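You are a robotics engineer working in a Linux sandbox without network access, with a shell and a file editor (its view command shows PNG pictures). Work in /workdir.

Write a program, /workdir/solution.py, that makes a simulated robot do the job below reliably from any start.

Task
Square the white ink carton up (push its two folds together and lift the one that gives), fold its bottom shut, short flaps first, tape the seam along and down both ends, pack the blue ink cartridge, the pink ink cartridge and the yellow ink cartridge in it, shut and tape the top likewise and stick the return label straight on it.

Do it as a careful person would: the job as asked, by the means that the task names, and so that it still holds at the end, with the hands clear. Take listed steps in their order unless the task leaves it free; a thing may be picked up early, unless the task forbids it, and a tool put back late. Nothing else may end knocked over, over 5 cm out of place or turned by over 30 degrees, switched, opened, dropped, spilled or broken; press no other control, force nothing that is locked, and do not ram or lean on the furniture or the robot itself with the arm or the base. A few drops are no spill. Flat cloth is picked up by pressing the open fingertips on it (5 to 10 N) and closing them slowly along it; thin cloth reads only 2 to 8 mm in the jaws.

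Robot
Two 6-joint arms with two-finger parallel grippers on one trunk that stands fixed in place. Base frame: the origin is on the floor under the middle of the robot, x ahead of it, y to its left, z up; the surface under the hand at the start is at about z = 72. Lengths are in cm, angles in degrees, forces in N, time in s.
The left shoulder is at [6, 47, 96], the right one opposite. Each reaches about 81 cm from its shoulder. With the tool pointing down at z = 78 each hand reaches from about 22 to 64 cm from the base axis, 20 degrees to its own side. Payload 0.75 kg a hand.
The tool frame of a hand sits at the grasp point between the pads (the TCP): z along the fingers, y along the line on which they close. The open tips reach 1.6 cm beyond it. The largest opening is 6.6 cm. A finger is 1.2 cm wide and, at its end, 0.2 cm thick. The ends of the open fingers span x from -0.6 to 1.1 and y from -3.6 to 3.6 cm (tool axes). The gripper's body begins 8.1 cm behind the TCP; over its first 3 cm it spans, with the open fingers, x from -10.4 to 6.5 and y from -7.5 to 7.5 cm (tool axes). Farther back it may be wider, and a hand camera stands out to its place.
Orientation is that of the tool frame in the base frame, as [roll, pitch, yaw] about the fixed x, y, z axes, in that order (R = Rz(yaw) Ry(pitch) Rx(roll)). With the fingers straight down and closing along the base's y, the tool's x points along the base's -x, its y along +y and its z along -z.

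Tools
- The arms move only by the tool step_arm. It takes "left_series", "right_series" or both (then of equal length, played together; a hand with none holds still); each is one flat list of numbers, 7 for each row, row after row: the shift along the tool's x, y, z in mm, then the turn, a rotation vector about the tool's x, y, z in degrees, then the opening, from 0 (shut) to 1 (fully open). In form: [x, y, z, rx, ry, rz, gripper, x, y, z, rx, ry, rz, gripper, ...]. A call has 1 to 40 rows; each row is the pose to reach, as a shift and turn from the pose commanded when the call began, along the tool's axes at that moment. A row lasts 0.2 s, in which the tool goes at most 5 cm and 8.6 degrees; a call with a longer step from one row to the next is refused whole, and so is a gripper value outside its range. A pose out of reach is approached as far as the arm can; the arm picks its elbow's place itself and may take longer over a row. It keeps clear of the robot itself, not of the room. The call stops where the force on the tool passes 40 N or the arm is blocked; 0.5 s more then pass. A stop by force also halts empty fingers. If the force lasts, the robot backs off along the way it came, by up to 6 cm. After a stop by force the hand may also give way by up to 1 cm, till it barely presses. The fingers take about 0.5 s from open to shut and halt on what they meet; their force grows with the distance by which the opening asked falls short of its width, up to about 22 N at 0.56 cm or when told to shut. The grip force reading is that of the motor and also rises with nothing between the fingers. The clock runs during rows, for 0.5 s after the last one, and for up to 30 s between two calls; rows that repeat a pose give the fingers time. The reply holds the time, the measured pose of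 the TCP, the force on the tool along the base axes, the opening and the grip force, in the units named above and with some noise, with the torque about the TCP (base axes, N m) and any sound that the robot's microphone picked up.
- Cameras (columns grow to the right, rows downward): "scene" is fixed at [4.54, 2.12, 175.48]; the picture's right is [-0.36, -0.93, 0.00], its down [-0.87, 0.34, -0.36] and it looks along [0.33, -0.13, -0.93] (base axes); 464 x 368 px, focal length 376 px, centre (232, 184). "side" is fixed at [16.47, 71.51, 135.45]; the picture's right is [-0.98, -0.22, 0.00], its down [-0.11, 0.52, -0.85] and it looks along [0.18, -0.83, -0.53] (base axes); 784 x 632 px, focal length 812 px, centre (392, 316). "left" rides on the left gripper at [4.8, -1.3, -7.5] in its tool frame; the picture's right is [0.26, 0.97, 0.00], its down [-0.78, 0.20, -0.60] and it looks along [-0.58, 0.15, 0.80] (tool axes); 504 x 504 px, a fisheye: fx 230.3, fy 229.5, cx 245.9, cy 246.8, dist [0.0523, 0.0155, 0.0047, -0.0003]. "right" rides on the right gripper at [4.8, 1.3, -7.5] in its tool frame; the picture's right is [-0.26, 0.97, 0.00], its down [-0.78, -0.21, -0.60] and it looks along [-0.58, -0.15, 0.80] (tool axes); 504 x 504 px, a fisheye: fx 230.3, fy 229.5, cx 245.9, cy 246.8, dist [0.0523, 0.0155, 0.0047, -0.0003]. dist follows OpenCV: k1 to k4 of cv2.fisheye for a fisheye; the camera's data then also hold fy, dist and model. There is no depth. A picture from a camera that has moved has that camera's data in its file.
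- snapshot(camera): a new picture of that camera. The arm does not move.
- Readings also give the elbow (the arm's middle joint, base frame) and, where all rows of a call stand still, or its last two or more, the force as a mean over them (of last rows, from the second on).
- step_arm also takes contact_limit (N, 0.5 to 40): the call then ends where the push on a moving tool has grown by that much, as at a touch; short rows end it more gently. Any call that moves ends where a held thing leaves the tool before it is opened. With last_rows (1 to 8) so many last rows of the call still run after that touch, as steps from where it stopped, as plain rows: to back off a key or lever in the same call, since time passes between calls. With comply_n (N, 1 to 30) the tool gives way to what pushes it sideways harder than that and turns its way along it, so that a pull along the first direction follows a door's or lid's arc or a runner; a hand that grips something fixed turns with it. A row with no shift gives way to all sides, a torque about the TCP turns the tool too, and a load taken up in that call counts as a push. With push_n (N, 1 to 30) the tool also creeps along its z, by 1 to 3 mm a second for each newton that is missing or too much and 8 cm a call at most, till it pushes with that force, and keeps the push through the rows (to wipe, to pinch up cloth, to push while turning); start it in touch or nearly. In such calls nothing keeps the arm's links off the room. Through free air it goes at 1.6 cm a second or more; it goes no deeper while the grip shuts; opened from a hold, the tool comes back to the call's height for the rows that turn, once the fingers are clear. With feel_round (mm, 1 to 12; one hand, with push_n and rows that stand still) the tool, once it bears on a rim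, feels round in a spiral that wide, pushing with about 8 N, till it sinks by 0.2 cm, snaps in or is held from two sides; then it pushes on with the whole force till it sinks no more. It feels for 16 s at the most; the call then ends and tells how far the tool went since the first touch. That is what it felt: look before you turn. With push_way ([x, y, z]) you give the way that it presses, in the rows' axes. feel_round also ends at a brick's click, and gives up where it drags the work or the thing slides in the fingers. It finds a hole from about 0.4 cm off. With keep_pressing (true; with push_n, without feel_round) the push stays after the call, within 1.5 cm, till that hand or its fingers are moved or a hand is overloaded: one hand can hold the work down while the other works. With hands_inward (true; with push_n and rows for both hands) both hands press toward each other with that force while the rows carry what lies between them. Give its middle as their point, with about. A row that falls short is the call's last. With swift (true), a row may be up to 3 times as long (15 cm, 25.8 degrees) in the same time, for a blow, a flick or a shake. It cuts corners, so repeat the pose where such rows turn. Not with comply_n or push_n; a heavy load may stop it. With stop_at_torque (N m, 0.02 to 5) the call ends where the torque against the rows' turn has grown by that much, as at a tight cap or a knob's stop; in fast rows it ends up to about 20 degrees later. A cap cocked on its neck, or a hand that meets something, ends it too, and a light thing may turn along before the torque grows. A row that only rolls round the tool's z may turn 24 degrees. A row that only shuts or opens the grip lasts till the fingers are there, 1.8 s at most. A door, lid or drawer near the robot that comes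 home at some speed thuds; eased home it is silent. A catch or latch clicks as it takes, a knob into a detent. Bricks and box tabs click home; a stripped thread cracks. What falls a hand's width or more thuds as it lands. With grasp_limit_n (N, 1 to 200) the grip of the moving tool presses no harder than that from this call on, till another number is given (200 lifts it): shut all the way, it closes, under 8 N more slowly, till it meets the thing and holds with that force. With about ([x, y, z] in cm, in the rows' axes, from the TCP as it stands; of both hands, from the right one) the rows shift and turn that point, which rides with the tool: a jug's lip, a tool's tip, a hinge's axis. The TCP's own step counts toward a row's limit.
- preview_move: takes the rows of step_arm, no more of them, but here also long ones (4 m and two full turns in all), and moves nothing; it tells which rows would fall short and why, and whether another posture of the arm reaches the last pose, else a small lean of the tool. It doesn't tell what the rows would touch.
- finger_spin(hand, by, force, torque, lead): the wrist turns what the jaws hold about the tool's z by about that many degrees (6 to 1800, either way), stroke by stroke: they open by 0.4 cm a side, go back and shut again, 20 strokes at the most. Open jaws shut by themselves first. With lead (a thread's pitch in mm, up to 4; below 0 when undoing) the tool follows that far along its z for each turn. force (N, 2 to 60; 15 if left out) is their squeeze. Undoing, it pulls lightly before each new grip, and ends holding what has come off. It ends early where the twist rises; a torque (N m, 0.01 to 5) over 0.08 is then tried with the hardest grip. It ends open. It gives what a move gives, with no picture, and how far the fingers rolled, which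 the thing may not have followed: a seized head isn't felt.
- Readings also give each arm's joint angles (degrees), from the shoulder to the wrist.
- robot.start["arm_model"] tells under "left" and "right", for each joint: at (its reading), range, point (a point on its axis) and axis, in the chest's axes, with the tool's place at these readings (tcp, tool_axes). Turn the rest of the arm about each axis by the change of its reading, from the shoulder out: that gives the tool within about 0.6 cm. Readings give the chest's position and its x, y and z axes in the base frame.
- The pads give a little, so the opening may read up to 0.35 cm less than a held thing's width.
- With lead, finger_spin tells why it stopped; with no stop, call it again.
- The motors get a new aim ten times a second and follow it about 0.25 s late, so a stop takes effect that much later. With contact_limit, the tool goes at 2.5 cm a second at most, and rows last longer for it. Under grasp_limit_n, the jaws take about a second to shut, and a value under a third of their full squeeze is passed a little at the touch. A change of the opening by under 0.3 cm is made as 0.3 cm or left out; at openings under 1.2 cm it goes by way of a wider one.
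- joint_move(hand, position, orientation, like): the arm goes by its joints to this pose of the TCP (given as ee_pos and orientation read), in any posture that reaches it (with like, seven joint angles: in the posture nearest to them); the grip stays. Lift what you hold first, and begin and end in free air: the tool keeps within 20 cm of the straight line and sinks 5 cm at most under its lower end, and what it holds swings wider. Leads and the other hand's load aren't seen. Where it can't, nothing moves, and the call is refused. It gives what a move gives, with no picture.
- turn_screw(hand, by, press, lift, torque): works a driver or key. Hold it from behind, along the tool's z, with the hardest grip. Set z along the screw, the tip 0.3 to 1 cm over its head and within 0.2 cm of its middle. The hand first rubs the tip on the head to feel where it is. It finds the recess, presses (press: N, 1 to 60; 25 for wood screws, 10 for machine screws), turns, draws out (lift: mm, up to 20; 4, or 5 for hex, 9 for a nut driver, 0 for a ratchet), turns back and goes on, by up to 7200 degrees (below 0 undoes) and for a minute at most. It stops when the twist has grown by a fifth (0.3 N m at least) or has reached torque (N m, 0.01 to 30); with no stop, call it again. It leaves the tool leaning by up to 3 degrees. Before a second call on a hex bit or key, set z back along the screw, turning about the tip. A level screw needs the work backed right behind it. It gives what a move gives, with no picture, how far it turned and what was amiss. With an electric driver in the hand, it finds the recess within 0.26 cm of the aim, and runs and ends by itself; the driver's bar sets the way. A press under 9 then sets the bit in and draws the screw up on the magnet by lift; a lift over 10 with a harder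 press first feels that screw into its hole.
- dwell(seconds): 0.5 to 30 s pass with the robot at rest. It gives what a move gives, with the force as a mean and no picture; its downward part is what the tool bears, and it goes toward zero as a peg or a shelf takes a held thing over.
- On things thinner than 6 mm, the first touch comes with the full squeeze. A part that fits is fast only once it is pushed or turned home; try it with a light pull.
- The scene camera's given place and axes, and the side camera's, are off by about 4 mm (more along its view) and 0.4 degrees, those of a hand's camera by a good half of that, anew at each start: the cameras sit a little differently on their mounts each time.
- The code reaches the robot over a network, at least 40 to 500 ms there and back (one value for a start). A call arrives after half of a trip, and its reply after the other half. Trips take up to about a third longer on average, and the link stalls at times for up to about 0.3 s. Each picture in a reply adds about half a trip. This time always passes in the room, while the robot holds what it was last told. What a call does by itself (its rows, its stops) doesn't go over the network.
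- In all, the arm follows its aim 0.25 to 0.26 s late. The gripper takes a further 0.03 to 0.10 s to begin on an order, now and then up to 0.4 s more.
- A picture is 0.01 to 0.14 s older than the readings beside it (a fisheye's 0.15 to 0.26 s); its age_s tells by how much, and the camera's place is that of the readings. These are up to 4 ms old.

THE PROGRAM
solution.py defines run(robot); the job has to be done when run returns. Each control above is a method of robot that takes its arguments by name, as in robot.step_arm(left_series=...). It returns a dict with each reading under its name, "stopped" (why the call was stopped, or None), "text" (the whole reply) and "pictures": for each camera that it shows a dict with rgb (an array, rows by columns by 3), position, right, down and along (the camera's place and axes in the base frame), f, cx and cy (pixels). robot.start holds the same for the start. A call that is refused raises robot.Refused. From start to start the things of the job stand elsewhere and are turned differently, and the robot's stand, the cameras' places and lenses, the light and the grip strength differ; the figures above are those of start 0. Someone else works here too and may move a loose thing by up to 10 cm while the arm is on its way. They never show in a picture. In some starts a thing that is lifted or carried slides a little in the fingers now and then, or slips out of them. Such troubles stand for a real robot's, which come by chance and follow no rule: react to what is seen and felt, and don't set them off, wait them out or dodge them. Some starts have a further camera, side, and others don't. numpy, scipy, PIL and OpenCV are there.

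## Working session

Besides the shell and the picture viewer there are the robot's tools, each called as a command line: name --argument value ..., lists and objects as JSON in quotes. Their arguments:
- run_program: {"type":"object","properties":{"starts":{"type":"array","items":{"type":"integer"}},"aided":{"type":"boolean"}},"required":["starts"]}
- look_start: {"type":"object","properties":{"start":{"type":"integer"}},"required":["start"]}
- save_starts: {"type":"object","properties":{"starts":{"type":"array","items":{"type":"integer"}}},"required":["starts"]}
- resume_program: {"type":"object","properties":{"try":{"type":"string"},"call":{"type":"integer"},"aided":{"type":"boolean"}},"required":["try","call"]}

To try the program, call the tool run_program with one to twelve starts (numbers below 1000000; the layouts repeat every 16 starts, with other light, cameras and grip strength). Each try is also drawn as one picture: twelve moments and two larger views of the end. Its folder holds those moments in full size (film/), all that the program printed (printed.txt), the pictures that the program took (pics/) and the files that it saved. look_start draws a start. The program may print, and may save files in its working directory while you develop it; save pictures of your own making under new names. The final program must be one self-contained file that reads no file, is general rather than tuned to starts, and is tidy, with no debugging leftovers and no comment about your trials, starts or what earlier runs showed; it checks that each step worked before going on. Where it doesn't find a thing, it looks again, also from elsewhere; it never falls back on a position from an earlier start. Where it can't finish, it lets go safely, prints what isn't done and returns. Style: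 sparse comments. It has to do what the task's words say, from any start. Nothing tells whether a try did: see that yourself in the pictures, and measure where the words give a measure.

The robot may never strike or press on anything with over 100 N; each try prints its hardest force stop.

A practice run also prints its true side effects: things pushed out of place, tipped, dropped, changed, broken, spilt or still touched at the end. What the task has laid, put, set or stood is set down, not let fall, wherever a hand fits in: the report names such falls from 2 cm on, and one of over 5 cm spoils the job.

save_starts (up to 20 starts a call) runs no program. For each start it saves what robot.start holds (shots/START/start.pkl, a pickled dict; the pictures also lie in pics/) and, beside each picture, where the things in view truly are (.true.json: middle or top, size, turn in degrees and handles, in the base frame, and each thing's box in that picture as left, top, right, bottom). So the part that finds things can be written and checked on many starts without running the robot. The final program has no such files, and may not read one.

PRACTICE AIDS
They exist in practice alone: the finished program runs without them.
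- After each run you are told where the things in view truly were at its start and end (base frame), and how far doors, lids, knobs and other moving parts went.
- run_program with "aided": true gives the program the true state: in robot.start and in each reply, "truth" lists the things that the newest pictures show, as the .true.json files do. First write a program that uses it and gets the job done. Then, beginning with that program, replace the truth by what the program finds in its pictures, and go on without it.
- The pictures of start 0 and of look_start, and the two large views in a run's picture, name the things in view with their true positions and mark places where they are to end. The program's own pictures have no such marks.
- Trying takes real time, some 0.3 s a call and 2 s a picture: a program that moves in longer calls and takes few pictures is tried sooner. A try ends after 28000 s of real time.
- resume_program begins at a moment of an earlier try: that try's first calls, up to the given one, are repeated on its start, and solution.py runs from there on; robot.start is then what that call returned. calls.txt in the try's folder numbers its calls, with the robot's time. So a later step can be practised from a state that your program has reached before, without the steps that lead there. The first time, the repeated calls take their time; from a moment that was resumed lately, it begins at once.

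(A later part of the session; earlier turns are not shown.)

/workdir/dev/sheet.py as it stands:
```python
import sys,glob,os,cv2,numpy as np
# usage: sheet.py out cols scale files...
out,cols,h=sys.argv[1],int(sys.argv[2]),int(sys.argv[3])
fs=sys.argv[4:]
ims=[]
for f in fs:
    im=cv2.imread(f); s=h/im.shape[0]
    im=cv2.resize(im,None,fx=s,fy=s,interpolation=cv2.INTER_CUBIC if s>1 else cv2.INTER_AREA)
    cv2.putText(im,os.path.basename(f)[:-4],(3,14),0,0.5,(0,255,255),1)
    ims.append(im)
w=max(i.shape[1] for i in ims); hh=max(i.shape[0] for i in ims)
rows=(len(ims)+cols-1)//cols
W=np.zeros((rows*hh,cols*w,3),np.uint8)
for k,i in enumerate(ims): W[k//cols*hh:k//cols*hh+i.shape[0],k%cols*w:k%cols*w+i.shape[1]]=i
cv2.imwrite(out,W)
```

```bash
cd /workdir; cat dev/lib.py dev/see.py dev/find.py
```

```text
import collections
import contextlib
import itertools
import math
import re

import cv2
import numpy as np
from scipy.optimize import least_squares
from scipy.spatial.transform import Rotation

HANDS = ('left', 'right')
X, Y, Z = np.eye(3)
TABLE = 72.
TIP = np.array([0.35, 0, 1.6])


def unit(v):
    v = np.asarray(v, float)
    return v / np.linalg.norm(v)


def from_rotvec(v):
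    return cv2.Rodrigues(np.radians(np.asarray(v, float)))[0]


def rot(axis, degrees):
    return from_rotvec(unit(axis) * degrees)


def rotvec(R):
    return Rotation.from_matrix(R).as_rotvec(degrees=True)


def pose(p=(0, 0, 0), R=np.eye(3)):
    T = np.eye(4)
    T[:3, :3], T[:3, 3] = R, p
    return T


def nudge(x):
    return pose(x[:3], from_rotvec(x[3:6]))


def inverse(T):
    return pose(-T[:3, :3].T @ T[:3, 3], T[:3, :3].T)


def apply(T, points):
    return np.asarray(points, float) @ T[:3, :3].T + T[:3, 3]


def shifted(T, d):
    return pose(T[:3, 3] + d, T[:3, :3])


def aim(z, x):
    """Tool axes with the fingers along z and the tool's x as near to x as can be."""
    z = unit(z)
    x = unit(np.asarray(x, float) - z * np.dot(x, z))
    return np.column_stack([x, np.cross(z, x), z])


def blend(A, B, s):
    turn = rotvec(A[:3, :3].T @ B[:3, :3])
    return pose(A[:3, 3] + s * (B[:3, 3] - A[:3, 3]), A[:3, :3] @ from_rotvec(s * turn))


def gap(A, B):
    alike = ((A[:3, :3] * B[:3, :3]).sum() - 1) / 2
    return np.linalg.norm(A[:3, 3] - B[:3, 3]), math.degrees(math.acos(min(1, max(-1, alike))))


def sin(degrees):
    return math.sin(math.radians(degrees))


def cos(degrees):
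    return math.cos(math.radians(degrees))


def heading(v):
    return math.degrees(math.atan2(v[1], v[0]))


def placed(x, y, z, yaw):
    return pose([x, y, z], rot(Z, yaw))


def wrap(degrees, period=360):
    return (degrees + period / 2) % period - period / 2


UPPER, FORE, HAND, CRANK = 30.59, 30.0, 19.97, 11.23
LIMITS = np.array([[-175, 175], [-104, 70], [2, 178], [-175, 175], [-105, 126], [-175, 175]], float)
TOOL_AT_ZERO = np.array([[0, 0, 1], [0, 1, 0], [-1, 0, 0]], float)
SHOULDER = {'left': np.array([6., 47, 96]), 'right': np.array([6., -47, 96])}
MIRROR = {'left': np.array([-1, 1, 1, -1, 1, -1]), 'right': np.ones(6)}


def chain(hand, q):
    """The tool's pose, and each joint's point and axis."""
    R0 = rot(Z, q[0])
    s = SHOULDER[hand]
    elbow = s + R0 @ rot(Y, q[1] + CRANK) @ Z * UPPER
    R2 = R0 @ rot(Y, q[1] + q[2] - 90)
    wrist = elbow + R2 @ X * FORE
    R3 = R2 @ rot(X, q[3])
    R5 = R3 @ rot(Y, q[4]) @ rot(X, q[5])
    points = np.array([s, s, elbow, wrist, wrist, wrist])
    axes = np.array([Z, R0 @ Y, R0 @ Y, R2 @ X, R3 @ Y, R5 @ X])
    return pose(wrist + R5 @ X * HAND, R5 @ TOOL_AT_ZERO), points, axes


def postures(hand, T):
    """Joint angles for poses, with the wrist bent either way, and the reach to spare in cm."""
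    w = T[..., :3, 3] - HAND * T[..., :3, 2] - SHOULDER[hand]
    waist, d = np.arctan2(w[..., 1], w[..., 0]), np.linalg.norm(w, axis=-1)
    rise, spare = np.arcsin(w[..., 2] / d), UPPER + FORE - d
    corner = lambda a, b: np.arccos(np.clip((a * a + d * d - b * b) / (2 * a * d), -1, 1))
    shoulder = math.pi / 2 - rise - corner(UPPER, FORE) - math.radians(CRANK)
    slope = corner(FORE, UPPER) - rise
    fore = Rotation.from_euler('ZY', np.column_stack([waist.ravel(), slope.ravel()])).as_matrix()
    M = fore.reshape(*d.shape, 3, 3).swapaxes(-1, -2) @ T[..., :3, :3] @ TOOL_AT_ZERO.T
    q = np.degrees(np.stack([waist, shoulder, slope + math.pi / 2 - shoulder, np.arctan2(M[..., 1, 0], -M[..., 2, 0]),
                             np.arccos(np.clip(M[..., 0, 0], -1, 1)), np.arctan2(M[..., 0, 1], M[..., 0, 2])], -1))
    return np.stack([q, wrap(q * [1, 1, 1, 1, -1, 1] + [0, 0, 0, 180, 0, 180])]), spare


def solve_joints(hand, T, near):
    return min(near + wrap(postures(hand, T)[0] - near), key=lambda q: np.abs(q - near).sum())


class Camera:
    def __init__(self, picture):
        self.rgb = picture.get('rgb')
        axes = np.column_stack([picture['right'], picture['down'], picture['along']])
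        self.T = pose(picture['position'], Rotation.from_matrix(axes).as_matrix())
        self.focal = np.array([picture['f'], picture.get('fy', picture['f'])])
        self.centre = np.array([picture['cx'], picture['cy']])
        self.dist = np.array(picture['dist']) if picture.get('model') == 'fisheye' else None

    def bent(self, angle):
        return angle * (1 + sum(k * angle**(2 * i + 2) for i, k in enumerate(self.dist)))

    def project(self, points):
        p = apply(inverse(self.T), points)
        if self.dist is None:
            return p[..., :2] / p[..., 2:] * self.focal + self.centre
        r = np.maximum(np.linalg.norm(p[..., :2], axis=-1, keepdims=True), 1e-9)
        return p[..., :2] / r * self.bent(np.arctan2(r, p[..., 2:])) * self.focal + self.centre

    def rays(self, pixels):
        u = (np.asarray(pixels, float) - self.centre) / self.focal
        r = np.maximum(np.linalg.norm(u, axis=-1, keepdims=True), 1e-9)
        if self.dist is None:
            angle = np.arctan(r)
        else:
            table = np.linspace(0, 1.7, 400)
            angle = np.interp(r, self.bent(table), table)
        return np.concatenate([u / r * np.sin(angle), np.cos(angle)], -1) @ self.T[:3, :3].T

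    def on_plane(self, pixels, point, normal=Z):
        d = self.rays(pixels)
        o = self.T[:3, 3]
        return o + d * (np.dot(np.asarray(point) - o, normal) / (d @ normal))[..., None]

    def sample(self, points, image=None):
        uv = self.project(points).astype(np.float32)
        return cv2.remap(self.rgb if image is None else image, uv[..., 0], uv[..., 1], cv2.INTER_LINEAR)


def ramp(values, low, high):
    return np.clip((values - low) / (high - low), 0, 1).astype(np.float32)


def corners(box):
    frame, half = box
    return apply(frame, half * list(itertools.product((-1, 1), repeat=3)))


def disc(x, y, radius, *heights):
    return np.array([[x + radius * cos(a), y + radius * sin(a), z] for a in range(0, 360, 12) for z in heights])


def outline(camera, solids):
    """Points on the joint outline of convex solids, and points just ahead of them, as weights on all their corners."""
    points, total = np.vstack(solids), sum(map(len, solids))
    view = apply(inverse(camera.T), points)
    flat, pixels = (1000 * view[:, :2] / view[:, 2:]).astype(np.float32), camera.project(points)
    firsts = np.cumsum([0, *map(len, solids)])
    hulls = [first + cv2.convexHull(flat[first:last], returnPoints=False).ravel() for first, last in zip(firsts, firsts[1:])]
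    here, ahead = [], []
    for rim in hulls:
        for i, j in zip(rim, np.roll(rim, -1)):
            count = round(np.linalg.norm(pixels[i] - pixels[j]) / 2.5)
            a, b = np.eye(1, total, i)[0], np.eye(1, total, j)[0]
            for t in (np.arange(count) + 0.5) / max(count, 1):
                p = (a + t * (b - a)) @ view
                if all(other is rim or cv2.pointPolygonTest(flat[other], tuple(1000 * p[:2] / p[2]), True) < -1 for other in hulls):
                    here.append(a + t * (b - a))
                    ahead.append(a + (t + 0.01) * (b - a))
    return np.array(here), np.array(ahead)


def fit_outline(camera, likeness, solids, start, spread, searches=(6, 3, 2, 2)):
    """Adjusts the numbers that place some solids till these cover what is bright; gives also the share of outline found."""
    x = start = np.asarray(start, float)
    for search in searches:
        here, ahead = outline(camera, solids(x))
        seen = lambda weights, x: camera.project(weights @ np.vstack(solids(x)))
        pixels = seen(here, x)
        normals = (seen(ahead, x) - pixels) @ [[0, -1], [1, 0]]
        normals /= np.linalg.norm(normals, axis=1, keepdims=True)
        steps = np.arange(-search - 1.5, search + 1.6, 0.25)
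        across = (pixels[:, None] + steps[:, None] * normals[:, None]).astype(np.float32)
        profiles = cv2.remap(likeness, across[..., 0], across[..., 1], cv2.INTER_LINEAR, borderValue=math.nan)
        drops = np.nan_to_num(sum(profiles[:, k:k - 12] - profiles[:, 12 - k:len(steps) - k] for k in range(5)) / 5)
        best = (drops * (1 - 0.25 * (steps[6:-6] / search)**2)).argmax(1)
        weights = ramp(drops.max(1), 0.15, 0.5)
        targets = pixels + steps[6 + best, None] * normals
        errors = lambda x: ((seen(here, x) - targets) * normals).sum(1)
        x = least_squares(lambda x: np.r_[weights * errors(x), *[(x - start) / spread / 3] * 9], x, loss='cauchy', f_scale=search / 4, x_scale=spread, max_nfev=12).x
    return x, np.mean(weights * (np.abs(errors(x)) < 1.2))


def coolness(camera):
    """High for blue, zero for grey and low for wood and tape; unknown outside a fisheye's circle."""
    r, g, b = cv2.split(blur(camera.rgb.astype(np.float32), 0.7))
    ratio = (b - r) / (b + r + 15)
    if camera.dist is not None:
        ratio[np.hypot(*(np.indices(r.shape) - camera.centre[::-1, None, None])) > camera.bent(1.09) * camera.focal[1]] = math.nan
    return ratio


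def rounded(box, radius):
    frame, half = box
    return np.vstack([corners((frame, half - radius * (1 - unit(way)))) for way in itertools.product((0, 1), repeat=3) if any(way)])


ROLLER = 1.2
GUN_BLUE = [rounded(span([-29.4, 2.16, -1.4], [-16.35, 4.3, 1.5]), 0.4), disc(-10.54, 5.95, 3.67, 2.52)]


def see_held_gun(rig, *droops):
    """The gun's frame, which lies in its roller, in the tool's, and its droop; the handle turns, slides and twists between the pads."""
    camera, tool = rig.picture('right'), rig.right.at
    hold = lambda x: pose([0.35, x[1], 0.5], rot(Y, -x[0]) @ rot(Z, x[2]) @ rot(X, x[3] + 180)) @ pose([x[4], -3.25, x[5]])
    solids, likeness = lambda x: [apply(tool @ hold(x), part) for part in GUN_BLUE], coolness(camera)
    x, share = max((fit_outline(camera, likeness, solids, [droop, 0, 0, 0, 18.8, 1.5], [10, 0.2, 4, 3, 0.5, 0.5], (40, 25, 12, 6, 3, 2))
                    for droop in droops), key=lambda fit: fit[1])
    rig.fitted = np.r_[x, share]  #D
    return hold(x), x[0]


def brush(pixels):
    return cv2.getStructuringElement(cv2.MORPH_ELLIPSE, (2 * pixels + 1,) * 2)


def grown(mask, pixels):
    return cv2.dilate(np.uint8(mask), brush(pixels)) > 0


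def closed(image, pixels):
    return cv2.morphologyEx(np.float32(image), cv2.MORPH_CLOSE, brush(pixels))


def pixel_grid(camera):
    return np.dstack(np.indices(camera.rgb.shape[:2])[::-1])


def render(camera, solids, origin, size):
    """The joint silhouette of convex solids in a window of a picture."""
    fine = 4 if max(size) < 200 else 2
    mask = np.zeros(size[::-1] * fine, np.uint8)
    for solid in solids:
        pixels = (camera.project(solid) - origin + 0.5) * fine - 0.5
        cv2.fillConvexPoly(mask, cv2.convexHull(np.int32(pixels.clip(-9999, 9999) * 16)), 255, shift=4)
    return blur(cv2.resize(mask, size, interpolation=cv2.INTER_AREA).astype(np.float32) / 255, 0.6)


def search(camera, seen, known, solids, x, reach):
    """Slides a guess (x, y and further numbers) to where its silhouette best covers what is seen."""
    middle = np.vstack(solids(x)).mean(0)
    pixel = camera.project(middle)
    half = int(np.abs(camera.project(np.vstack(solids(x))) - pixel).max()) + 7
    sigma = max(1.5, half / 20)
    shape = blur(render(camera, solids(x), pixel - half, np.full(2, 2 * half + 1)), sigma)
    slid = lambda image, kernel: cv2.filter2D(image, -1, kernel, borderType=cv2.BORDER_CONSTANT)
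    near = render(camera, [disc(*middle[:2], reach, middle[2])], 0, np.array(seen.shape[::-1])) > 0.5
    _, score, _, best = cv2.minMaxLoc(2 * slid(blur(seen * known, sigma), shape) - slid(known, shape**2), np.uint8(near))
    return score, x + np.r_[(camera.on_plane(best, middle) - middle)[:2], 0 * x[2:]]


def settle(camera, seen, known, solids, start, spread):
    """Adjusts the numbers that place some solids till these cover what is seen; gives the area explained and its share."""
    x = start
    for sigma in (3, 1.5, 0.7):
        pixels = camera.project(np.vstack(solids(x)))
        low, high = np.int32(np.clip([pixels.min(0) - 3 * sigma - 6, pixels.max(0) + 3 * sigma + 6], 0, seen.shape[::-1]))
        if min(high - low) < 8:
            return 0, 0, x
        window, stride = np.s_[low[1]:high[1], low[0]:high[0]], math.ceil(sigma)
        shape = lambda x: render(camera, solids(x), low, high - low)
        errors = lambda x: np.r_[stride * blur((shape(x) - seen[window]) * known[window], sigma)[::stride, ::stride].ravel(), (x - start) / spread]
        travel = [np.abs(camera.project(np.vstack(solids(x + step))) - pixels).max() for step in np.diag(spread)]
        steps, error = np.diag(spread * sigma / np.maximum(travel, sigma)), errors(x)
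        for _ in range(8):
            slopes = np.column_stack([errors(x + step) - errors(x - step) for step in steps]) / 2
            move = np.linalg.lstsq(slopes, -error, rcond=None)[0]
            trials = [x + part * move @ steps for part in (0, 0.4, 1, 2)]
            last, (error, x) = error @ error, min(zip(map(errors, trials), trials), key=lambda pair: pair[0] @ pair[0])
            if error @ error > 0.998 * last:
                break
    covered = shape(x)
    explained = (known[window] * covered * (2 * seen[window] - covered)).sum()
    return explained, explained / ((known[window] * covered**2).sum() + 0.05 * covered.sum() + 1), x


def from_above(camera):
    """A fisheye's picture as that of a plain camera which looks straight down."""
    plain = Camera({'position': camera.T[:3, 3], 'right': -Y, 'down': -X, 'along': -Z, 'f': 110, 'cx': 220, 'cy': 220, 'rgb': np.zeros((440, 440))})
    places = plain.on_plane(pixel_grid(plain), TABLE * Z)
    plain.name, plain.rgb = camera.name, camera.sample(places, blur(camera.rgb, 0.8))
    return plain, plain.rays(pixel_grid(plain)) @ camera.T[:3, 2] > cos(59)


WOOD = np.array([0.77, 0.58, 0.29])


class View:
    """A picture's pixels, sorted by colour; the table's wood tells what white is."""

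    def __init__(self, camera):
        self.camera, self.valid = (camera, True) if camera.dist is None else from_above(camera)
        rgb, self.rays = self.camera.rgb, self.camera.rays(pixel_grid(self.camera))
        white = np.median(camera.rgb[is_wood(camera.rgb)], 0) / WOOD
        r, g, b = cv2.split(blur(np.float32(rgb / np.where(rgb > 250, rgb.clip(1), white)), 0.5))
        hue, warmth = np.degrees(np.arctan2(3**0.5 * (g - b), 2 * r - g - b)), (r - b) / (r + b + 0.06) / 0.43
        self.bright = np.maximum(r, g).clip(b)
        strong = ramp((self.bright - np.minimum(r, g).clip(None, b)) / (self.bright + 0.1), 0.2, 0.4)
        near = lambda angle, width: strong * ramp(width - np.abs(wrap(hue - angle)), -3, 3)
        burnt = (rgb[..., 0] > 240) & (warmth < 1.1)
        self.tints = {'blue': near(205, 40), 'pink': near(335, 27), 'yellow': near(65 - 12 * (warmth - 1).clip(0), 21) * ~burnt}
        self.pale = 1 - ramp(warmth, 0.2, 0.8)

    def pixels(self, length):
        return round(length * self.camera.focal[0] / (self.camera.T[2, 3] - TABLE - 4))

    def past(self, boxes, margin=0.):
        """The pixels that look past some boxes."""
        clear = np.ones(self.pale.shape, bool)
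        for frame, half in boxes:
            origin, rays = apply(inverse(frame), self.camera.T[:3, 3]), self.rays @ frame[:3, :3] + 1e-9
            a, b = (-half - margin - origin) / rays, (half + margin - origin) / rays
            clear &= np.minimum(a, b).max(-1).clip(0) >= np.maximum(a, b).min(-1)
        return clear

    def free(self, rig, boxes):
        """The pixels in which the table, or a thing on it, is hidden neither by some boxes nor by an arm."""
        arms = [box for arm in rig.arms.values() for box in arm.boxes()]
        hidden = grown(~self.past(arms, 1.5) & (self.pale > 0.4) & (self.bright < 0.6), 2)
        return self.valid & ~self.past([rig.table]) & self.past(boxes, 0.5) & ~hidden

    def locate(self, seen, known, solids, starts, spread, reach):
        """The best fit from some starts; that from the first is kept if it does about as well."""
        evidence, starts = (self.camera, np.float32(seen), np.float32(known), solids), np.array(starts, float)
        ranked = sorted((search(*evidence, x, reach) for x in starts), key=lambda pair: -pair[0])
        fits = [settle(*evidence, x, np.array(spread, float)) for x in (starts[0], *[x for _, x in ranked[:3]])]
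        return max(fits, key=lambda fit: fit[0] * (1.04 if fit is fits[0] else 1))


def see_table(view):
    bare = ~grown((view.pale > 0.05) | (view.bright < 0.5), 2)
    low, high = np.percentile(view.camera.on_plane(pixel_grid(view.camera)[bare], TABLE * Z), [0.2, 99.8], 0)
    return span(low - 0.01 * Z, high)
```

```bash
cd /workdir; cat runs/083_start0/out.txt | head -60; cat dev/show.sh; cat dev/go.sh; cat /tmp/t1.py | head -60
```

```text
 237 -13.1,-5.2,-22.0 p0,0 at -13.0,-0.2,-5.8 ang -23,1,-0 lag -0.1,0.2,0.6 fit 47,-0,0 18.6,1.4 0.25 o2.19 F 2,2,-5
 239 -13.1,-5.2,-22.0 p0,0 at -13.0,0.2,-5.4 ang -23,1,-0 lag -0.2,0.1,0.8 fit 47,-0,0 18.6,1.4 0.25 o2.19 F 1,1,-5
   dt 2.7 {}
 241 -12.5,-5.2,-22.0 p2,0 at -12.6,0.1,-6.4 ang -22,0,0 lag -0.7,0.1,1.7 fit 47,-1,0 18.6,1.4 0.25 o2.19 F -10,-8,-4
   dt 2.7 {}
 243 -12.5,-3.8,-22.0 p2,0 at -12.7,0.2,-4.5 ang -18,0,-1 lag -1.4,0.1,-0.6 fit 47,-3,-0 18.6,1.4 0.24 o2.21 F -11,-8,-3
   dt 2.5 {}
 245 -12.5,-2.4,-22.0 p3,0 at -12.7,0.2,-2.3 ang -18,0,-1 lag -2.2,0.5,-3.3 fit 46,-6,-1 18.7,1.4 0.26 o2.30 F -10,-7,-2
   dt 2.3 {}
 247 -12.5,-1.0,-22.0 p3,0 at -10.8,1.7,0.9 ang -23,5,-6 lag -4.5,1.1,-6.3 fit 40,-7,-7 18.7,1.4 0.22 o2.30 F 3,3,-3 rip
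   dt 2.7 {}
 249 -13.3,-0.4,-22.0 p0,0 at -10.5,2.1,1.1 ang -33,10,8 lag -2.7,3.3,-4.5 fit 30,1,-0 18.8,1.0 0.22 o2.19 F -8,-6,2
   dt 3.4 {}
 251 -13.0,2.0,-15.0 p0,0 at -13.5,0.7,0.7 ang -14,2,-0 lag 0.2,4.8,-4.1 fit 29,1,-0 18.8,1.1 0.20 o2.19 F -7,-8,-2
   dt 5.1 {}
 253 -10.6,2.0,5.0 p0,0 at -11.0,-0.2,2.7 ang 8,0,-0 lag -2.6,5.9,-6.3 fit 29,-1,-1 18.8,1.2 0.17 o2.19 F -4,-7,-2
   dt 2.9 {}
 255 -10.6,1.2,5.0 p-0,-3 at -10.8,-1.0,1.0 ang 7,-4,1 lag -3.1,5.9,-5.1 fit 32,-3,-0 18.8,1.3 0.18 o2.19 F -3,-5,-3
 257 0.0,0.0,0.0 p0,0 at -10.7,-0.9,0.9 ang 7,-3,1 lag -3.1,5.8,-5.0 fit 32,-2,-0 18.8,1.3 0.18 o2.19 F -3,-5,-3
   dt 2.5 {}
 259 -7.6,1.2,5.0 p-0,-3 at -7.9,-0.2,0.8 ang 6,-1,1 lag -5.9,5.1,-4.9 fit 32,-3,-0 18.8,1.3 0.18 o2.19 F -1,0,-0 rip
   dt 2.9 {'keep_pressing': True}
 261 -4.6,1.2,8.0 p-0,-4 at -4.6,-0.4,0.8 ang 8,-0,-0 lag -9.2,5.4,-4.8 fit 32,-3,-0 18.7,1.4 0.18 o2.19 F -4,-6,4 rip
 263 0.0,0.0,0.0 p0,0 at -4.6,-0.3,0.8 ang 8,-0,-0 lag -9.3,5.4,-4.8 fit 32,-2,-0 18.7,1.4 0.18 o2.19 F -3,-6,2
   dt 2.2 {}
 265 -2.6,1.2,8.0 p-0,-6 at -2.7,-0.1,0.8 ang 8,-0,-0 lag -11.2,5.1,-4.8 fit 32,-3,-0 18.7,1.4 0.18 o2.19 F -2,-6,4 rip
   dt 2.3 {}
 267 -2.6,2.5,8.0 p0,0 at -2.3,1.0,0.9 ang 8,2,-0 lag -11.5,4.1,-4.9 fit 32,-2,-0 18.7,1.3 0.18 o2.19 F 1,1,-9
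[42, -9, 143] 47 56 None
[42, -9, 143] 47 62 None
[42, -9, 143] 38 56 None
[42, -9, 143] 38 62 None
[42, -12, 135] 47 56 None
[42, -12, 135] 47 62 None
[42, -12, 135] 38 56 None
[42, -12, 135] 38 62 None
[44, -14, 128] 47 56 None
[44, -14, 128] 47 62 None
[44, -14, 128] 38 56 None
[44, -14, 128] 38 62 None
# show.sh run-dir from-pattern [to-pattern]: compact out.txt
sed -n "/$2/,/${3:-zzzz}/p" /workdir/runs/$1/out.txt | grep -vE "^survey|^ \[|^\{|^confirm|^ck round" | sed -E 's/ \| off .*//; s/,nan//g' | cut -c1-${W:-180}
#!/bin/bash
cd /workdir; cat dev/lib.py dev/rig.py dev/calib.py dev/see.py dev/find.py dev/things.py dev/job.py dev/dbg.py dev/explain.py dev/truth.py "$@" > solution.py; python3 -m py_compile solution.py
exec(open('/workdir/dev/env.py').read())
end = HALF[0] + CARD / 2 + ROLLER
def check(way, place, droop, far=52, near=-30):
    top = shifted(Carton(way, *place).frame, 0.52 * Z)
    hold = pose([0.35, 0, 0.5], rot(Y, -droop) @ rot(X, 180)) @ pose([18.7, -3.25, 1.45])
    P = lambda x, z, lean: top @ pose([x, 0, z], rot(Y, lean) @ np.column_stack([-Z, -X, Y])) @ inverse(hold)
    path = np.array([P(*p) for p in ((-end - .5, -5.2, near), (-end, -0.8, near), (-10.6, 1.9, 5), (0, 1.2, 15), (10.4, 1.2, 28), (end + .8, -1.2, far), (end, -5.2, far), (end + 3, -5, 40))])
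    Q, spare = postures('right', path)
    c, q = strain('right', path, PARKED['right'])
    side = np.abs(Q[:, 0] - q).sum(1).argmin()
    B = bodies('right', Q[side], np.vstack([hull(0.3), apply(hold, box_points(GUN_BODY, 3))]))
    room = np.array([clearance(B, b) for b in FURNITURE])
    return c, spare.reshape(-1, len(path)).min(0)[[0, 6]], room.min(1), overrun(Q[side], 8).max(), apply(path[6], [0, 0, -HAND])
for way in ('down', 'up'):
    for place in ([42, -9, 143], [44, -9, 143], [44, -12, 143], [44, -12, 135], [42, -12, 135], [42, -14, 128], [44, -14, 128], [46, -16, 135], [46, -18, 143], [42,-16,120]):
        for droop in (45, 28):
            c, spare, room, over, w = check(way, np.array(place, float), droop)
            print(way, place, droop, 'cost %.1f' % c, 'spare', spare.round(1), 'room', room.round(1), 'over %.0f' % over, 'wrist', w.round(0))
```

```bash
cd /workdir; awk '/^#241$/,/^#242$/' runs/083_start0/replies.txt | cut -c1-400 | head -40; grep -vE '^(left|right)_|^chest|^#|^$|^time_s' runs/083_start0/replies.txt | cut -c1-200 | sort | uniq -c | sort -rn | head -20; cat dev/e57.py; cat runs/084_start1/out.txt | head -30
```

```text
      4 right joints allow a turn about the tool's z of: [210.0, -130.0]
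      4 right joints allow a turn about the tool's z of: [200.0, -140.0]
      4 heard: rip
      2 right joints allow a turn about the tool's z of: [220.0, -130.0]
      2 right joints allow a turn about the tool's z of: [190.0, -150.0]
      1 taken
      1 right joints allow a turn about the tool's z of: [230.0, -120.0]
      1 right joints allow a turn about the tool's z of: [220.0, -120.0]
      1 right joints allow a turn about the tool's z of: [200.0, -150.0]
      1 right joints allow a turn about the tool's z of: [140.0, -210.0]
      1 left joints allow a turn about the tool's z of: [210.0, -130.0]
      1 left joints allow a turn about the tool's z of: [170.0, -170.0]
      1 heard: snap
def run(robot):
    rig = Rig(robot)
    rig.go(**PARKED, speed=4, hold=1)
    seam = object.__new__(Seam)
    arm, end = rig.right, HALF[0] + CARD / 2 + ROLLER
    for place in ([42, -9, 143], [39, -11, 141], [42, -13, 133]):
        seam.frame = shifted(Carton('up', *place).frame, 0.52 * Z)
        for d in (47, 35):
            seam.hold = pose([0.35, 0, 0.5], rot(Y, -d) @ rot(X, 180)) @ pose([18.7, -3.25, 1.45])
            rig.swing(right=[seam.pose([end, 0, z], 58) for z in (8, 0, -5)])
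            for lean in (58, 64):
                zs = (8, 4, 2, 0, -2, -4, -5, -6, -7, -8, -9, -10, -12, -14, -16, -18)
                path = [seam.pose([end, 0, z], lean) for z in zs]
                rows = [inverse(arm.sent) @ T for T in path]
                r = robot.preview_move(right_series=[float(v) for D in rows for v in (*D[:3, 3] * 10, *rotvec(D[:3, :3]), 0)])
                m = re.search(r'\(row (\d+): ([^;]*)', r['text'])
                print(place, d, lean, m and (zs[int(m[1]) - 1], m[2], apply(path[int(m[1]) - 1], [0, 0, -HAND]).round(1)) or r['text'][:200])
    rig.go(right=seam.pose([end, 0, -5], 62))
    rep(rig, 'low', 'scene')
    print(apply(arm.at, [0, 0, -HAND]), arm.q)
[42, -9, 143] 47 58 (-9, "the arm would meet the robot's body", array([ 3. ,  5. , 94.2]))
[42, -9, 143] 47 64 (-7, "the arm would meet the robot's body", array([ 1.4,  6.2, 93.3]))
[42, -9, 143] 35 58 (-8, "the arm would meet the robot's body", array([ 3.5,  1.1, 93.5]))
[42, -9, 143] 35 64 (-6, "the arm would meet the robot's body", array([ 2. ,  2.2, 92.9]))
[39, -11, 141] 47 58 (-9, "the arm would meet the robot's body", array([ 0.5,  4.4, 94.2]))
[39, -11, 141] 47 64 (-7, "the arm would meet the robot's body", array([-1. ,  5.6, 93.3]))
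[39, -11, 141] 35 58 (-8, "the arm would meet the robot's body", array([ 0.8,  0.4, 93.5]))
[39, -11, 141] 35 64 (-6, "the arm would meet the robot's body", array([-0.6,  1.6, 92.9]))
[42, -13, 133] 47 58 (-9, "the arm would meet the robot's body", array([ 6.1,  7.6, 94.2]))
[42, -13, 133] 47 64 (-7, "the arm would meet the robot's body", array([ 4.7,  9.1, 93.3]))
[42, -13, 133] 35 58 (-8, "the arm would meet the robot's body", array([ 5.8,  3.6, 93.5]))
[42, -13, 133] 35 64 (-6, "the arm would meet the robot's body", array([ 4.5,  5. , 92.9]))
low l 29.8,52.2,107.8 lag 0.0,-0.1,0.2 F 1,-0,-1 | r 25.7,8.3,88.7 lag -0.4,-0.0,0.1 F -0,1,-0 | 
[ 5.25  4.66 94.51] [ 90.9  49.3  74.1 -82.4  73.2  54.1]
```

```bash
cd /workdir; W=150 bash dev/show.sh 082_start0 '#### 3' '#### 5' | head -120
```

```text
#### 3 tape its bottom
find q0.93 carton 43.2,-5.8,129.5,88.6,94,52,90,40 err 0.0,-0.2,-0.5,-1.4
  bare 0.6511308
  choose steer [-1.  1. 40.  0.] 0.6
183steered l 38.0,2.1,86.6 lag 0.0,0.0,0.3 F 2,-2,-0 | r 45.8,-20.2,86.8 lag 0.1,0.1,0.1 F -2,-3,-2 |  C=[37.0, -15.0, 84.6]/-37/90 bb=53 bt=6 fb=38 l
find q0.93 carton 42.0,-9.1,143.4,86.0,94,52,90,38 err 0.3,-0.2,0.4,-4.0,0
  bare 0.6406136
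190held l 38.1,-6.7,90.6 lag -0.2,0.6,-0.5 F 2,-4,13 | r 30.1,-52.2,107.5 lag -0.3,0.2,0.5 F 1,0,1 |  C=[37.2, -14.7, 84.6]/-37/90 bb=88 bt=9 fb=86 ft
  choose gun_path [-10   0] 2.3
  choose gun_path [-10   0] 2.0
ck gun 199 t 514 real 936
  !! 201 ['right hand out of reach, approached as far as the arm can: row 30 (row 30: the arm is stretched; short by 1.2 cm and 3.0 degrees)']
 205 -13.1,-5.3,-30.0 p0,0 at -12.8,0.1,-5.2 ang -31,-1,3 lag -0.0,-0.3,-1.1 fit 48,-0,0 18.8,1.2 0.22 o2.19 F 5,5,-6
 207 -12.5,-5.3,-30.0 p5,0 at -12.5,-0.2,-5.2 ang -31,-1,3 lag -0.5,-0.0,-1.3 fit 48,-1,-0 18.8,1.3 0.22 o2.19 F -9,-6,-2
 209 -12.5,-3.9,-30.0 p5,1 at -12.5,-0.1,-3.7 ang -30,-1,3 lag -0.4,0.1,-1.6 fit 48,-3,-0 18.9,1.3 0.21 o2.21 F -8,-5,-1
 211 -12.5,-2.4,-30.0 p5,1 at -12.5,0.1,-2.5 ang -30,-1,3 lag -0.4,-0.1,-1.3 fit 48,-4,-0 19.0,1.3 0.22 o2.24 F -11,-6,-1 rip
 213 -12.5,-1.0,-30.0 p5,1 at -12.5,0.2,-0.8 ang -30,-1,3 lag -0.3,-0.2,-1.5 fit 48,-6,-1 18.9,1.3 0.22 o2.32 F 2,5,-7 rip
213leg l 38.1,-6.5,90.3 lag -0.2,0.4,-0.2 F 1,-1,16 | r 62.4,-22.5,103.2 lag 0.3,0.7,-1.1 F -5,-3,-7 |  C=[37.1, -14.5, 84.6]/-37/90 bb=90 bt=10 fb=90
 217 -10.6,1.9,5.0 p0,0 at -9.9,-0.2,2.2 ang -0,-1,4 lag 0.6,-0.0,-1.2 fit 48,-1,-1 19.0,1.3 0.24 o2.19 F -2,-4,-2
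 219 -10.6,1.9,5.0 p0,0 at -10.3,0.3,2.2 ang 4,-0,4 lag 0.3,-0.3,-1.3 fit 48,-1,-1 19.0,1.3 0.23 o2.19 F 2,3,-9
 221 -10.6,1.9,5.0 p0,0 at -10.7,-0.1,2.3 ang 5,-0,3 lag 0.4,-0.2,-1.4 fit 48,-1,-1 19.0,1.3 0.23 o2.19 F -0,-1,-3
 223 -10.6,1.2,5.0 p-0,-6 at -10.6,0.5,2.1 ang 4,2,3 lag 0.5,-0.9,0.1 fit 48,-1,-1 19.0,1.3 0.23 o2.19 F 1,4,-8
 225 -7.6,1.2,5.0 p1,-6 at -7.0,-0.6,2.0 ang 4,1,3 lag -0.1,-0.3,0.1 fit 48,-0,-1 19.0,1.3 0.22 o2.19 F -1,-4,-2
 227 -4.6,1.2,8.2 p1,-6 at -4.7,-0.0,2.1 ang 7,1,4 lag -0.1,-0.3,-0.0 fit 48,-1,-1 19.0,1.2 0.20 o2.19 F -0,-5,-2
 229 -10.6,1.9,5.0 p0,0 at -11.0,0.0,3.3 ang 5,-0,3 lag 0.3,-0.2,-1.4 fit 48,-1,-1 19.0,1.3 0.23 o2.19 F 2,3,-7
 231 -10.6,1.9,5.0 p0,0 at -10.5,-0.3,2.1 ang 5,-0,3 lag 0.3,0.0,-1.2 fit 48,-0,-1 19.0,1.3 0.23 o2.19 F -2,-2,-3
 233 -10.6,1.2,5.0 p-0,-8 at -10.7,0.5,1.8 ang 4,2,3 lag 0.3,-0.8,0.3 fit 48,-0,-1 19.0,1.2 0.23 o2.19 F -0,0,-4
 235 -7.6,1.2,5.0 p1,-8 at -7.3,-0.4,1.3 ang 4,2,3 lag 0.0,-0.4,0.5 fit 48,-0,-1 19.0,1.3 0.21 o2.19 F -2,-7,-1
 237 -4.6,1.2,8.2 p1,-8 at -4.4,-0.2,1.0 ang 7,2,3 lag -0.2,-0.2,0.3 fit 48,-0,-1 19.0,1.2 0.20 o2.19 F 0,-4,-2
 239 -10.6,1.9,5.0 p0,0 at -11.1,-0.1,3.5 ang 5,-0,3 lag 0.3,-0.1,-1.3 fit 48,-0,-1 19.0,1.2 0.23 o2.19 F -1,-2,-3
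 241 -10.6,1.9,5.0 p0,0 at -10.8,-0.0,2.0 ang 5,-0,3 lag 0.5,-0.0,-1.2 fit 48,-0,-1 19.0,1.3 0.23 o2.19 F -3,-5,-1
 243 -10.6,1.2,5.0 p-0,-9 at -10.4,0.8,2.4 ang 4,1,3 lag 0.3,-0.8,-0.4 fit 48,-0,-1 19.0,1.3 0.23 o2.19 F 1,4,-5
 245 -7.6,1.2,5.0 p1,-9 at -7.1,-0.1,2.2 ang 4,2,3 lag -0.3,-0.8,0.0 fit 48,-0,-1 19.0,1.2 0.23 o2.19 F 3,6,-7
 247 -4.6,1.2,8.2 p1,-9 at -4.7,-0.4,1.5 ang 7,2,3 lag -0.1,-0.3,0.7 fit 48,-0,-1 19.0,1.3 0.20 o2.19 F -0,-5,-3
 249 -10.6,1.9,5.0 p0,0 at -11.2,-0.2,3.9 ang 5,-0,3 lag 0.5,-0.3,-1.3 fit 48,-0,-1 18.9,1.2 0.23 o2.19 F -0,0,-4
 251 -10.6,1.9,5.0 p0,0 at -10.5,0.3,1.9 ang 5,0,4 lag 0.4,-0.4,-1.0 fit 48,-0,-1 19.0,1.3 0.23 o2.19 F 2,5,-8
 253 -10.6,1.2,5.0 p-0,-10 at -10.6,0.7,1.2 ang 4,2,3 lag 0.3,-1.0,0.7 fit 48,-0,-0 18.9,1.2 0.23 o2.19 F 1,1,-4
 255 -7.6,1.2,5.0 p1,-10 at -7.2,-0.3,1.0 ang 4,2,3 lag -0.0,-0.5,0.2 fit 48,-0,-0 19.0,1.2 0.22 o2.19 F -2,-4,1 rip
 257 -4.6,1.2,8.2 p1,-10 at -4.7,-0.3,1.0 ang 7,1,3 lag 0.1,-0.2,0.0 fit 48,-0,-0 19.0,1.3 0.20 o2.19 F -1,1,-3 rip
ck beside 260 t 625 real 1252
 262 -4.6,1.2,8.2 p-0,-6 at -4.7,-0.2,1.0 ang 8,1,3 lag 0.2,-0.3,-0.0 fit 48,-0,-0 19.0,1.2 0.20 o2.19 F 1,3,-6
 264 -1.6,1.2,12.3 p1,-6 at -1.3,-0.3,1.1 ang 11,1,3 lag -0.1,0.1,-0.1 fit 48,-0,-0 19.0,1.3 0.19 o2.19 F -0,-2,-4
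 266 1.4,1.2,16.4 p1,-6 at 1.5,-0.3,1.3 ang 15,1,3 lag -0.2,0.3,-0.2 fit 48,-0,-0 19.0,1.3 0.17 o2.19 F 0,-6,-2
 268 -4.6,1.9,8.2 p0,0 at -5.1,0.4,2.9 ang 8,0,4 lag 0.3,-0.1,-1.2 fit 48,-0,-0 19.0,1.3 0.21 o2.19 F -1,1,-6
 270 -4.6,1.9,8.2 p0,0 at -4.7,-0.1,2.3 ang 8,-0,3 lag 0.3,-0.0,-1.4 fit 48,-1,-0 19.0,1.3 0.20 o2.19 F 1,4,-7
 272 -4.6,1.2,8.2 p-0,-8 at -4.5,0.3,2.1 ang 7,1,3 lag 0.3,-0.3,0.1 fit 48,-0,-0 19.0,1.3 0.21 o2.19 F -1,-4,-1
 274 -1.6,1.2,12.3 p1,-8 at -1.0,-0.4,1.8 ang 11,2,3 lag -0.3,0.1,0.2 fit 48,-0,-0 19.1,1.3 0.19 o2.19 F 0,-6,-1
 276 1.4,1.2,16.4 p1,-8 at 1.4,-0.3,1.7 ang 15,1,4 lag -0.3,0.3,0.2 fit 48,-0,-0 19.0,1.3 0.18 o2.19 F -0,-6,-2
 278 -4.6,1.9,8.2 p0,0 at -5.5,0.1,3.5 ang 8,-0,4 lag 0.3,0.1,-1.4 fit 48,-1,-0 19.0,1.2 0.21 o2.19 F 0,0,-4
 280 -4.6,1.9,8.2 p0,0 at -4.7,0.0,2.1 ang 8,-0,3 lag 0.6,0.2,-1.3 fit 48,-0,-0 19.1,1.3 0.21 o2.19 F -2,-4,-1
 282 -4.6,1.2,8.2 p-0,-9 at -4.2,0.6,2.7 ang 8,1,3 lag 0.2,-0.4,-0.6 fit 48,-0,-0 19.1,1.2 0.21 o2.19 F 1,2,-3
 284 -1.6,1.2,12.3 p1,-9 at -1.0,-0.3,2.8 ang 11,1,4 lag -0.4,-0.1,-0.5 fit 48,-0,-0 19.0,1.3 0.19 o2.19 F 1,6,-6
 286 1.4,1.2,16.4 p1,-9 at 1.4,-0.2,2.6 ang 15,1,4 lag -0.4,0.1,-0.4 fit 48,-0,-0 19.0,1.3 0.18 o2.19 F -0,0,-3
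 288 -4.6,1.9,8.2 p0,0 at -5.3,0.0,2.9 ang 8,-0,3 lag 0.4,0.1,-1.4 fit 48,-0,-0 19.0,1.3 0.21 o2.19 F -1,1,-6
 290 -4.6,1.9,8.2 p0,0 at -4.4,-0.3,2.2 ang 8,-0,3 lag 0.2,0.3,-1.3 fit 48,-0,-0 19.0,1.2 0.21 o2.19 F -0,-1,-5
 292 -4.6,1.2,8.2 p-0,-10 at -4.5,0.7,1.4 ang 7,2,3 lag 0.1,-0.7,0.7 fit 48,-0,-0 19.0,1.3 0.21 o2.19 F 0,-0,-5
 294 -1.6,1.2,12.3 p1,-10 at -1.2,-0.6,1.2 ang 11,2,3 lag -0.2,-0.1,0.2 fit 48,-0,-0 19.0,1.2 0.19 o2.19 F -0,-2,-3
 296 1.4,1.2,16.4 p1,-10 at 1.4,-0.2,1.1 ang 15,1,3 lag -0.3,0.1,0.2 fit 48,-0,-0 19.0,1.2 0.17 o2.19 F 1,-6,2 rip
 298 4.4,1.2,20.4 p1,-10 at 4.2,0.1,1.1 ang 20,2,3 lag -0.1,0.0,-0.1 fit 48,-0,-0 19.0,1.3 0.17 o2.19 F -2,4,-4 rip
 300 7.4,1.2,24.5 p1,-10 at 7.9,-0.4,1.1 ang 23,2,4 lag -0.7,0.4,-0.0 fit 48,-0,-0 19.1,1.2 0.15 o2.19 F 2,-4,1 rip
 302 10.4,1.2,28.0 p1,-10 at 10.3,-0.0,1.1 ang 27,2,3 lag -0.4,0.5,-0.0 fit 48,-0,-0 19.0,1.3 0.16 o2.19 F -2,4,-5 rip
 304 13.2,-1.0,54.0 p0,0 at 12.8,-1.0,0.5 ang 54,1,3 lag 0.0,1.5,-1.6 fit 48,0,-1 19.1,1.2 0.18 o2.19 F 5,-6,-2
 306 13.2,-1.0,54.0 p0,0 at 13.2,-0.5,-0.4 ang 54,1,3 lag 0.1,1.5,-1.6 fit 48,0,-0 19.0,1.3 0.19 o2.19 F 0,-1,-5
 308 13.2,-1.0,54.0 p0,0 at 13.2,-0.5,-0.3 ang 54,1,3 lag 0.1,1.5,-1.7 fit 48,0,-0 19.0,1.3 0.18 o2.19 F -1,1,-6
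 310 12.5,-1.0,54.0 p-5,-0 at 12.9,-0.7,-0.3 ang 53,2,4 lag 0.6,1.5,-2.0 fit 47,2,1 19.1,1.2 0.19 o2.19 F 3,-2,-3
 312 12.5,-2.4,54.0 p-5,-1 at 13.0,-0.5,-0.7 ang 54,1,4 lag 0.2,1.9,-2.8 fit 45,2,2 19.1,1.3 0.20 o2.21 F 3,3,-1 rip
 314 12.5,-3.9,54.0 p-5,-1 at 12.9,-0.6,-0.9 ang 58,1,2 lag -0.3,2.4,-3.5 fit 42,1,2 19.1,1.1 0.20 o2.19 F 8,-1,3
 316 12.5,-5.3,54.0 p-5,-1 at 13.0,-0.5,-0.9 ang 58,1,-0 lag -0.3,2.8,-4.8 fit 39,-1,-1 19.0,1.1 0.20 o2.19 F 11,-2,9
316leg l 42.4,-2.2,89.9 lag -0.3,0.1,0.2 F 0,-2,11 | r 21.9,9.1,101.2 lag -0.2,-1.9,-4.4 F -7,8,9 |  C=[36.9, -14.2, 84.6]/-38/90 bb=90 bt=11 fb=90 ft
 320 12.5,-0.9,46.0 p-4,-0 at 12.9,-0.5,-0.6 ang 45,2,4 lag 0.7,1.4,-1.7 fit 37,1,0 18.9,1.1 0.21 o2.19 F 1,-1,-5
 322 12.5,-0.6,38.0 p-4,-0 at 12.8,-0.6,-0.3 ang 37,1,4 lag 0.6,1.3,-1.6 fit 36,3,1 19.0,1.1 0.19 o2.24 F 4,-3,-4
 324 12.5,-0.3,30.0 p-4,-0 at 12.3,-0.7,0.5 ang 31,0,4 lag 0.6,1.2,-1.8 fit 36,3,2 18.9,1.2 0.18 o2.24 F 4,-4,-2
 326 12.5,0.5,22.0 p-4,-0 at 10.6,-0.8,1.2 ang 24,0,3 lag 1.7,1.2,-1.8 fit 36,3,2 19.0,1.1 0.16 o2.27 F 1,-4,-4 rip
328taped l 42.2,-2.4,98.5 lag -0.1,0.2,0.4 F 2,-1,-0 | r 23.6,8.6,113.3 lag -0.8,-0.9,-1.3 F 0,0,-5 |  C=[36.7, -14.0, 84.6]/-37/90 bb=90 bt=7 fb=90 f
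find q0.94 carton 41.7,-8.2,143.0,87.7,90,90,90,90 err 0.3,-0.3,0.0,-2.3
  bare 0.0
  choose peek [ 12 180   0   0] 0.3
  choose peek [  9  60  20 210] 0.4
ck after 3 343 t 802 real 1672
#### 4 turn it over
find q0.94 carton 41.6,-8.2,142.9,87.8,90,90,90,90 err 0.3,-0.3,-0.1,-2.2
  choose flip [ 55  43  -7  -1 100] 2.3
350clamped l 40.4,4.2,84.7 lag 0.3,0.2,-0.0 F -3,11,1 | r 45.9,-18.3,84.7 lag -0.5,-0.1,-0.1 F 4,-11,-1 |  C=[37.8, -12.5, 84.8]/-42/91 bb=90 bt=8 fb=
352up l 40.4,4.3,90.2 lag 0.3,0.1,0.3 F -3,9,-1 | r 45.9,-18.1,90.7 lag -0.6,-0.2,-0.2 F 5,-9,-1 |  C=[37.8, -12.4, 90.6]/-41/91 bb=90 fb=90 ft=-1 lb=
356over l 42.3,4.3,80.3 lag -0.8,-0.4,-0.3 F 1,13,-0 | r 44.9,-18.7,79.5 lag -0.4,0.8,0.5 F 7,-15,-2 |  C=[50.5, -10.3, 79.5]/-118/88 bb=90 bt=7 fb=90
359down l 42.3,4.3,77.7 lag -0.8,-0.4,-0.4 F 1,16,0 | r 44.9,-18.6,77.3 lag -0.4,0.7,0.0 F -4,-20,1 |  C=[50.5, -10.3, 77.2]/-118/90 bb=90 bt=7 fb=90 
  !! 362 ['stopped in row 3 (left hand): the held thing left the tool; the commanded pose is now the measured one']
find q0.94 carton 43.5,-7.1,63.5,92.2,90,90,90,90 err -13.7,6.5,0.5,2.2
  choose flip [ 55  40  -4  -1 100] 126.2 | l strain 78.1 q [ -41.   15.   11. -136.   31.  -67.]..[-30.  78. 128. -47. 123. 163.] spare -20.3 leaflet
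  !! limits left [-29.5  -30.    11.23 -47.43  85.   -64.03] [ 12.    78.25 112.     0.   122.79   0.  ]
  !! near platform right -2.1
  !! 366 ["right hand out of reach, approached as far as the arm can: row 38 (row 38: the arm would meet the robot's body; short by 0.5 cm and 1.0 deg
  !! limits left [-29.5   65.85  11.23 -47.43 118.46 -64.03] [-24.75  78.25  22.77 -42.   122.79 -56.7 ]
  !! near platform right -2.1
  !! 367 ["right hand out of reach, approached as far as the arm can: row 2 (row 2: the arm would meet the robot's body; short by 0.7 cm and 1.0 degre
  !! limits left [-32.88  66.55  11.23 -48.8  118.58 -66.7 ] [-25.98  78.22  20.64 -42.41 121.71 -58.58]
  !! near platform right -0.4
  !! 369 ["right hand out of reach, approached as far as the arm can: row 3 (row 3: the arm would meet the robot's body; short by 0.9 cm and 1.0 degre
  !! limits left [-32.88  73.39  11.23 -48.8  120.25 -66.7 ] [-28.16  78.22  11.23 -45.39 121.14 -63.6 ]
  !! near platform right -0.4
  !! 370 ["right hand out of reach, approached as far as the arm can: row 1 (row 1: the arm would meet the robot's body; short by 1.2 cm and 1.0 degre
  !! limits left [-33.94  27.34  11.23 -89.06  42.85 -64.65] [-28.26  75.23 113.26 -44.18 120.53 -50.79]
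  !! limits right [  20.06   12.55  111.76 -281.37   29.82  -33.87] [  73.22   28.09  141.34 -103.75   51.69   50.51]
  !! near platform right 0.1
  !! 371 ['right hand out of reach, approached as far as the arm can: row 12 (row 12: joint 4 at its end (1 is at the shoulder); short by 0.8 cm and 3
371clamped l 40.1,7.6,86.3 lag 0.1,1.3,-0.6 F 8,-4,-3 | r 34.1,-15.3,86.7 lag 2.6,0.6,-1.4 F -4,-2,2 |  C=[50.6, -10.1, 77.2]/-115/90 bb=90 bt=7 ft=-1
  !! limits right [  20.06   13.04  110.4  -288.16   29.1     6.76] [  43.24   20.19  139.49 -193.28   54.05   61.74]
  !! 373 ['right hand out of reach, approached as far as the arm can: row 1 (row 1: joint 4 at its end (1 is at the shoulder); short by 1.7 cm and 3.0
373up l 40.0,7.5,86.7 lag -0.0,1.3,-0.5 F 7,-2,-3 | r 34.1,-15.3,86.6 lag 3.1,0.5,-0.8 F -2,-2,-1 |  C=[50.7, -10.1, 77.2]/-115/90 bb=90 bt=7 ft=-1 lb
  !! limits right [  14.67   13.23   79.35 -298.53   29.1  -131.98] [  39.92   50.06  138.13 -205.98  100.54   21.49]
  !! 376 ['right hand out of reach, approached as far as the arm can: row 1 (row 1: joint 4 at its end (1 is at the shoulder); short by 0.7 cm and 4.0
376over l 39.6,7.3,87.3 lag 0.0,1.3,-0.7 F 6,-3,-2 | r 34.1,-15.2,86.7 lag 3.7,0.3,-0.3 F -4,-2,0 |  C=[50.7, -10.1, 77.2]/-115/90 bb=90 bt=7 ft=-1 lb
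  !! limits right [  20.12   13.33   96.19 -302.34   18.17   16.09] [  37.23   44.57  137.22 -214.44   63.58  224.93]
  !! 379 ['right hand out of reach, approached as far as the arm can: row 5 (row 5: joint 4 at its end (1 is at the shoulder); short by 0.5 cm and 5.0
379down l 39.3,7.1,85.4 lag -0.0,1.4,-0.6 F 6,-3,-3 | r 34.8,-15.7,85.2 lag 3.9,0.5,-0.6 F -1,-2,0 |  C=[51.7, -9.9, 77.2]/-112/90 bb=90 bt=7 fb=90 ft
  !! limits right [  20.12   14.42   96.19 -302.34   18.17   68.14] [  36.52   44.57  130.48 -241.11   63.58  224.93]
  !! 381 ['right hand out of reach, approached as far as the arm can: row 3 (row 3: joint 4 at its end (1 is at the shoulder); short by 0.8 cm and 5.0
  !! limits right [  14.96   16.14   95.71 -303.28   18.62  106.  ] [  35.28   44.78  126.29 -266.92   66.66  223.65]
  !! 382 ['right hand out of reach, approached as far as the arm can: row 2 (row 2: joint 4 at its end (1 is at the shoulder); short by 0.7 cm and 6.0
  !! 383 ['right hand out of reach, approached as far as the arm can: row 1 (row 1: joint 4 at its end (1 is at the shoulder); short by 0.4 cm and 2.0
```

```bash
cd /workdir; ls runs/082_start*/*peek*.png; python3 dev/sheet.py /tmp/a.png 3 420 runs/082_start0/*peek*.png runs/082_start12/*peek*.png runs/082_start3/*peek*.png; awk '/^#4$/,/^#5$/' runs/083_start0/replies.txt | cut -c1-300 | head -30; grep -c '^#' runs/083_start0/replies.txt; grep '^#' runs/083_start0/replies.txt | head -8
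```

```text
runs/082_start0/338peek_left.png
runs/082_start0/341peek_right.png
runs/082_start12/298peek_left.png
runs/082_start12/301peek_right.png
runs/082_start3/396peek_left.png
runs/082_start3/399peek_right.png
21
#0
#234
#236
#238
#240
#242
#244
#246
```

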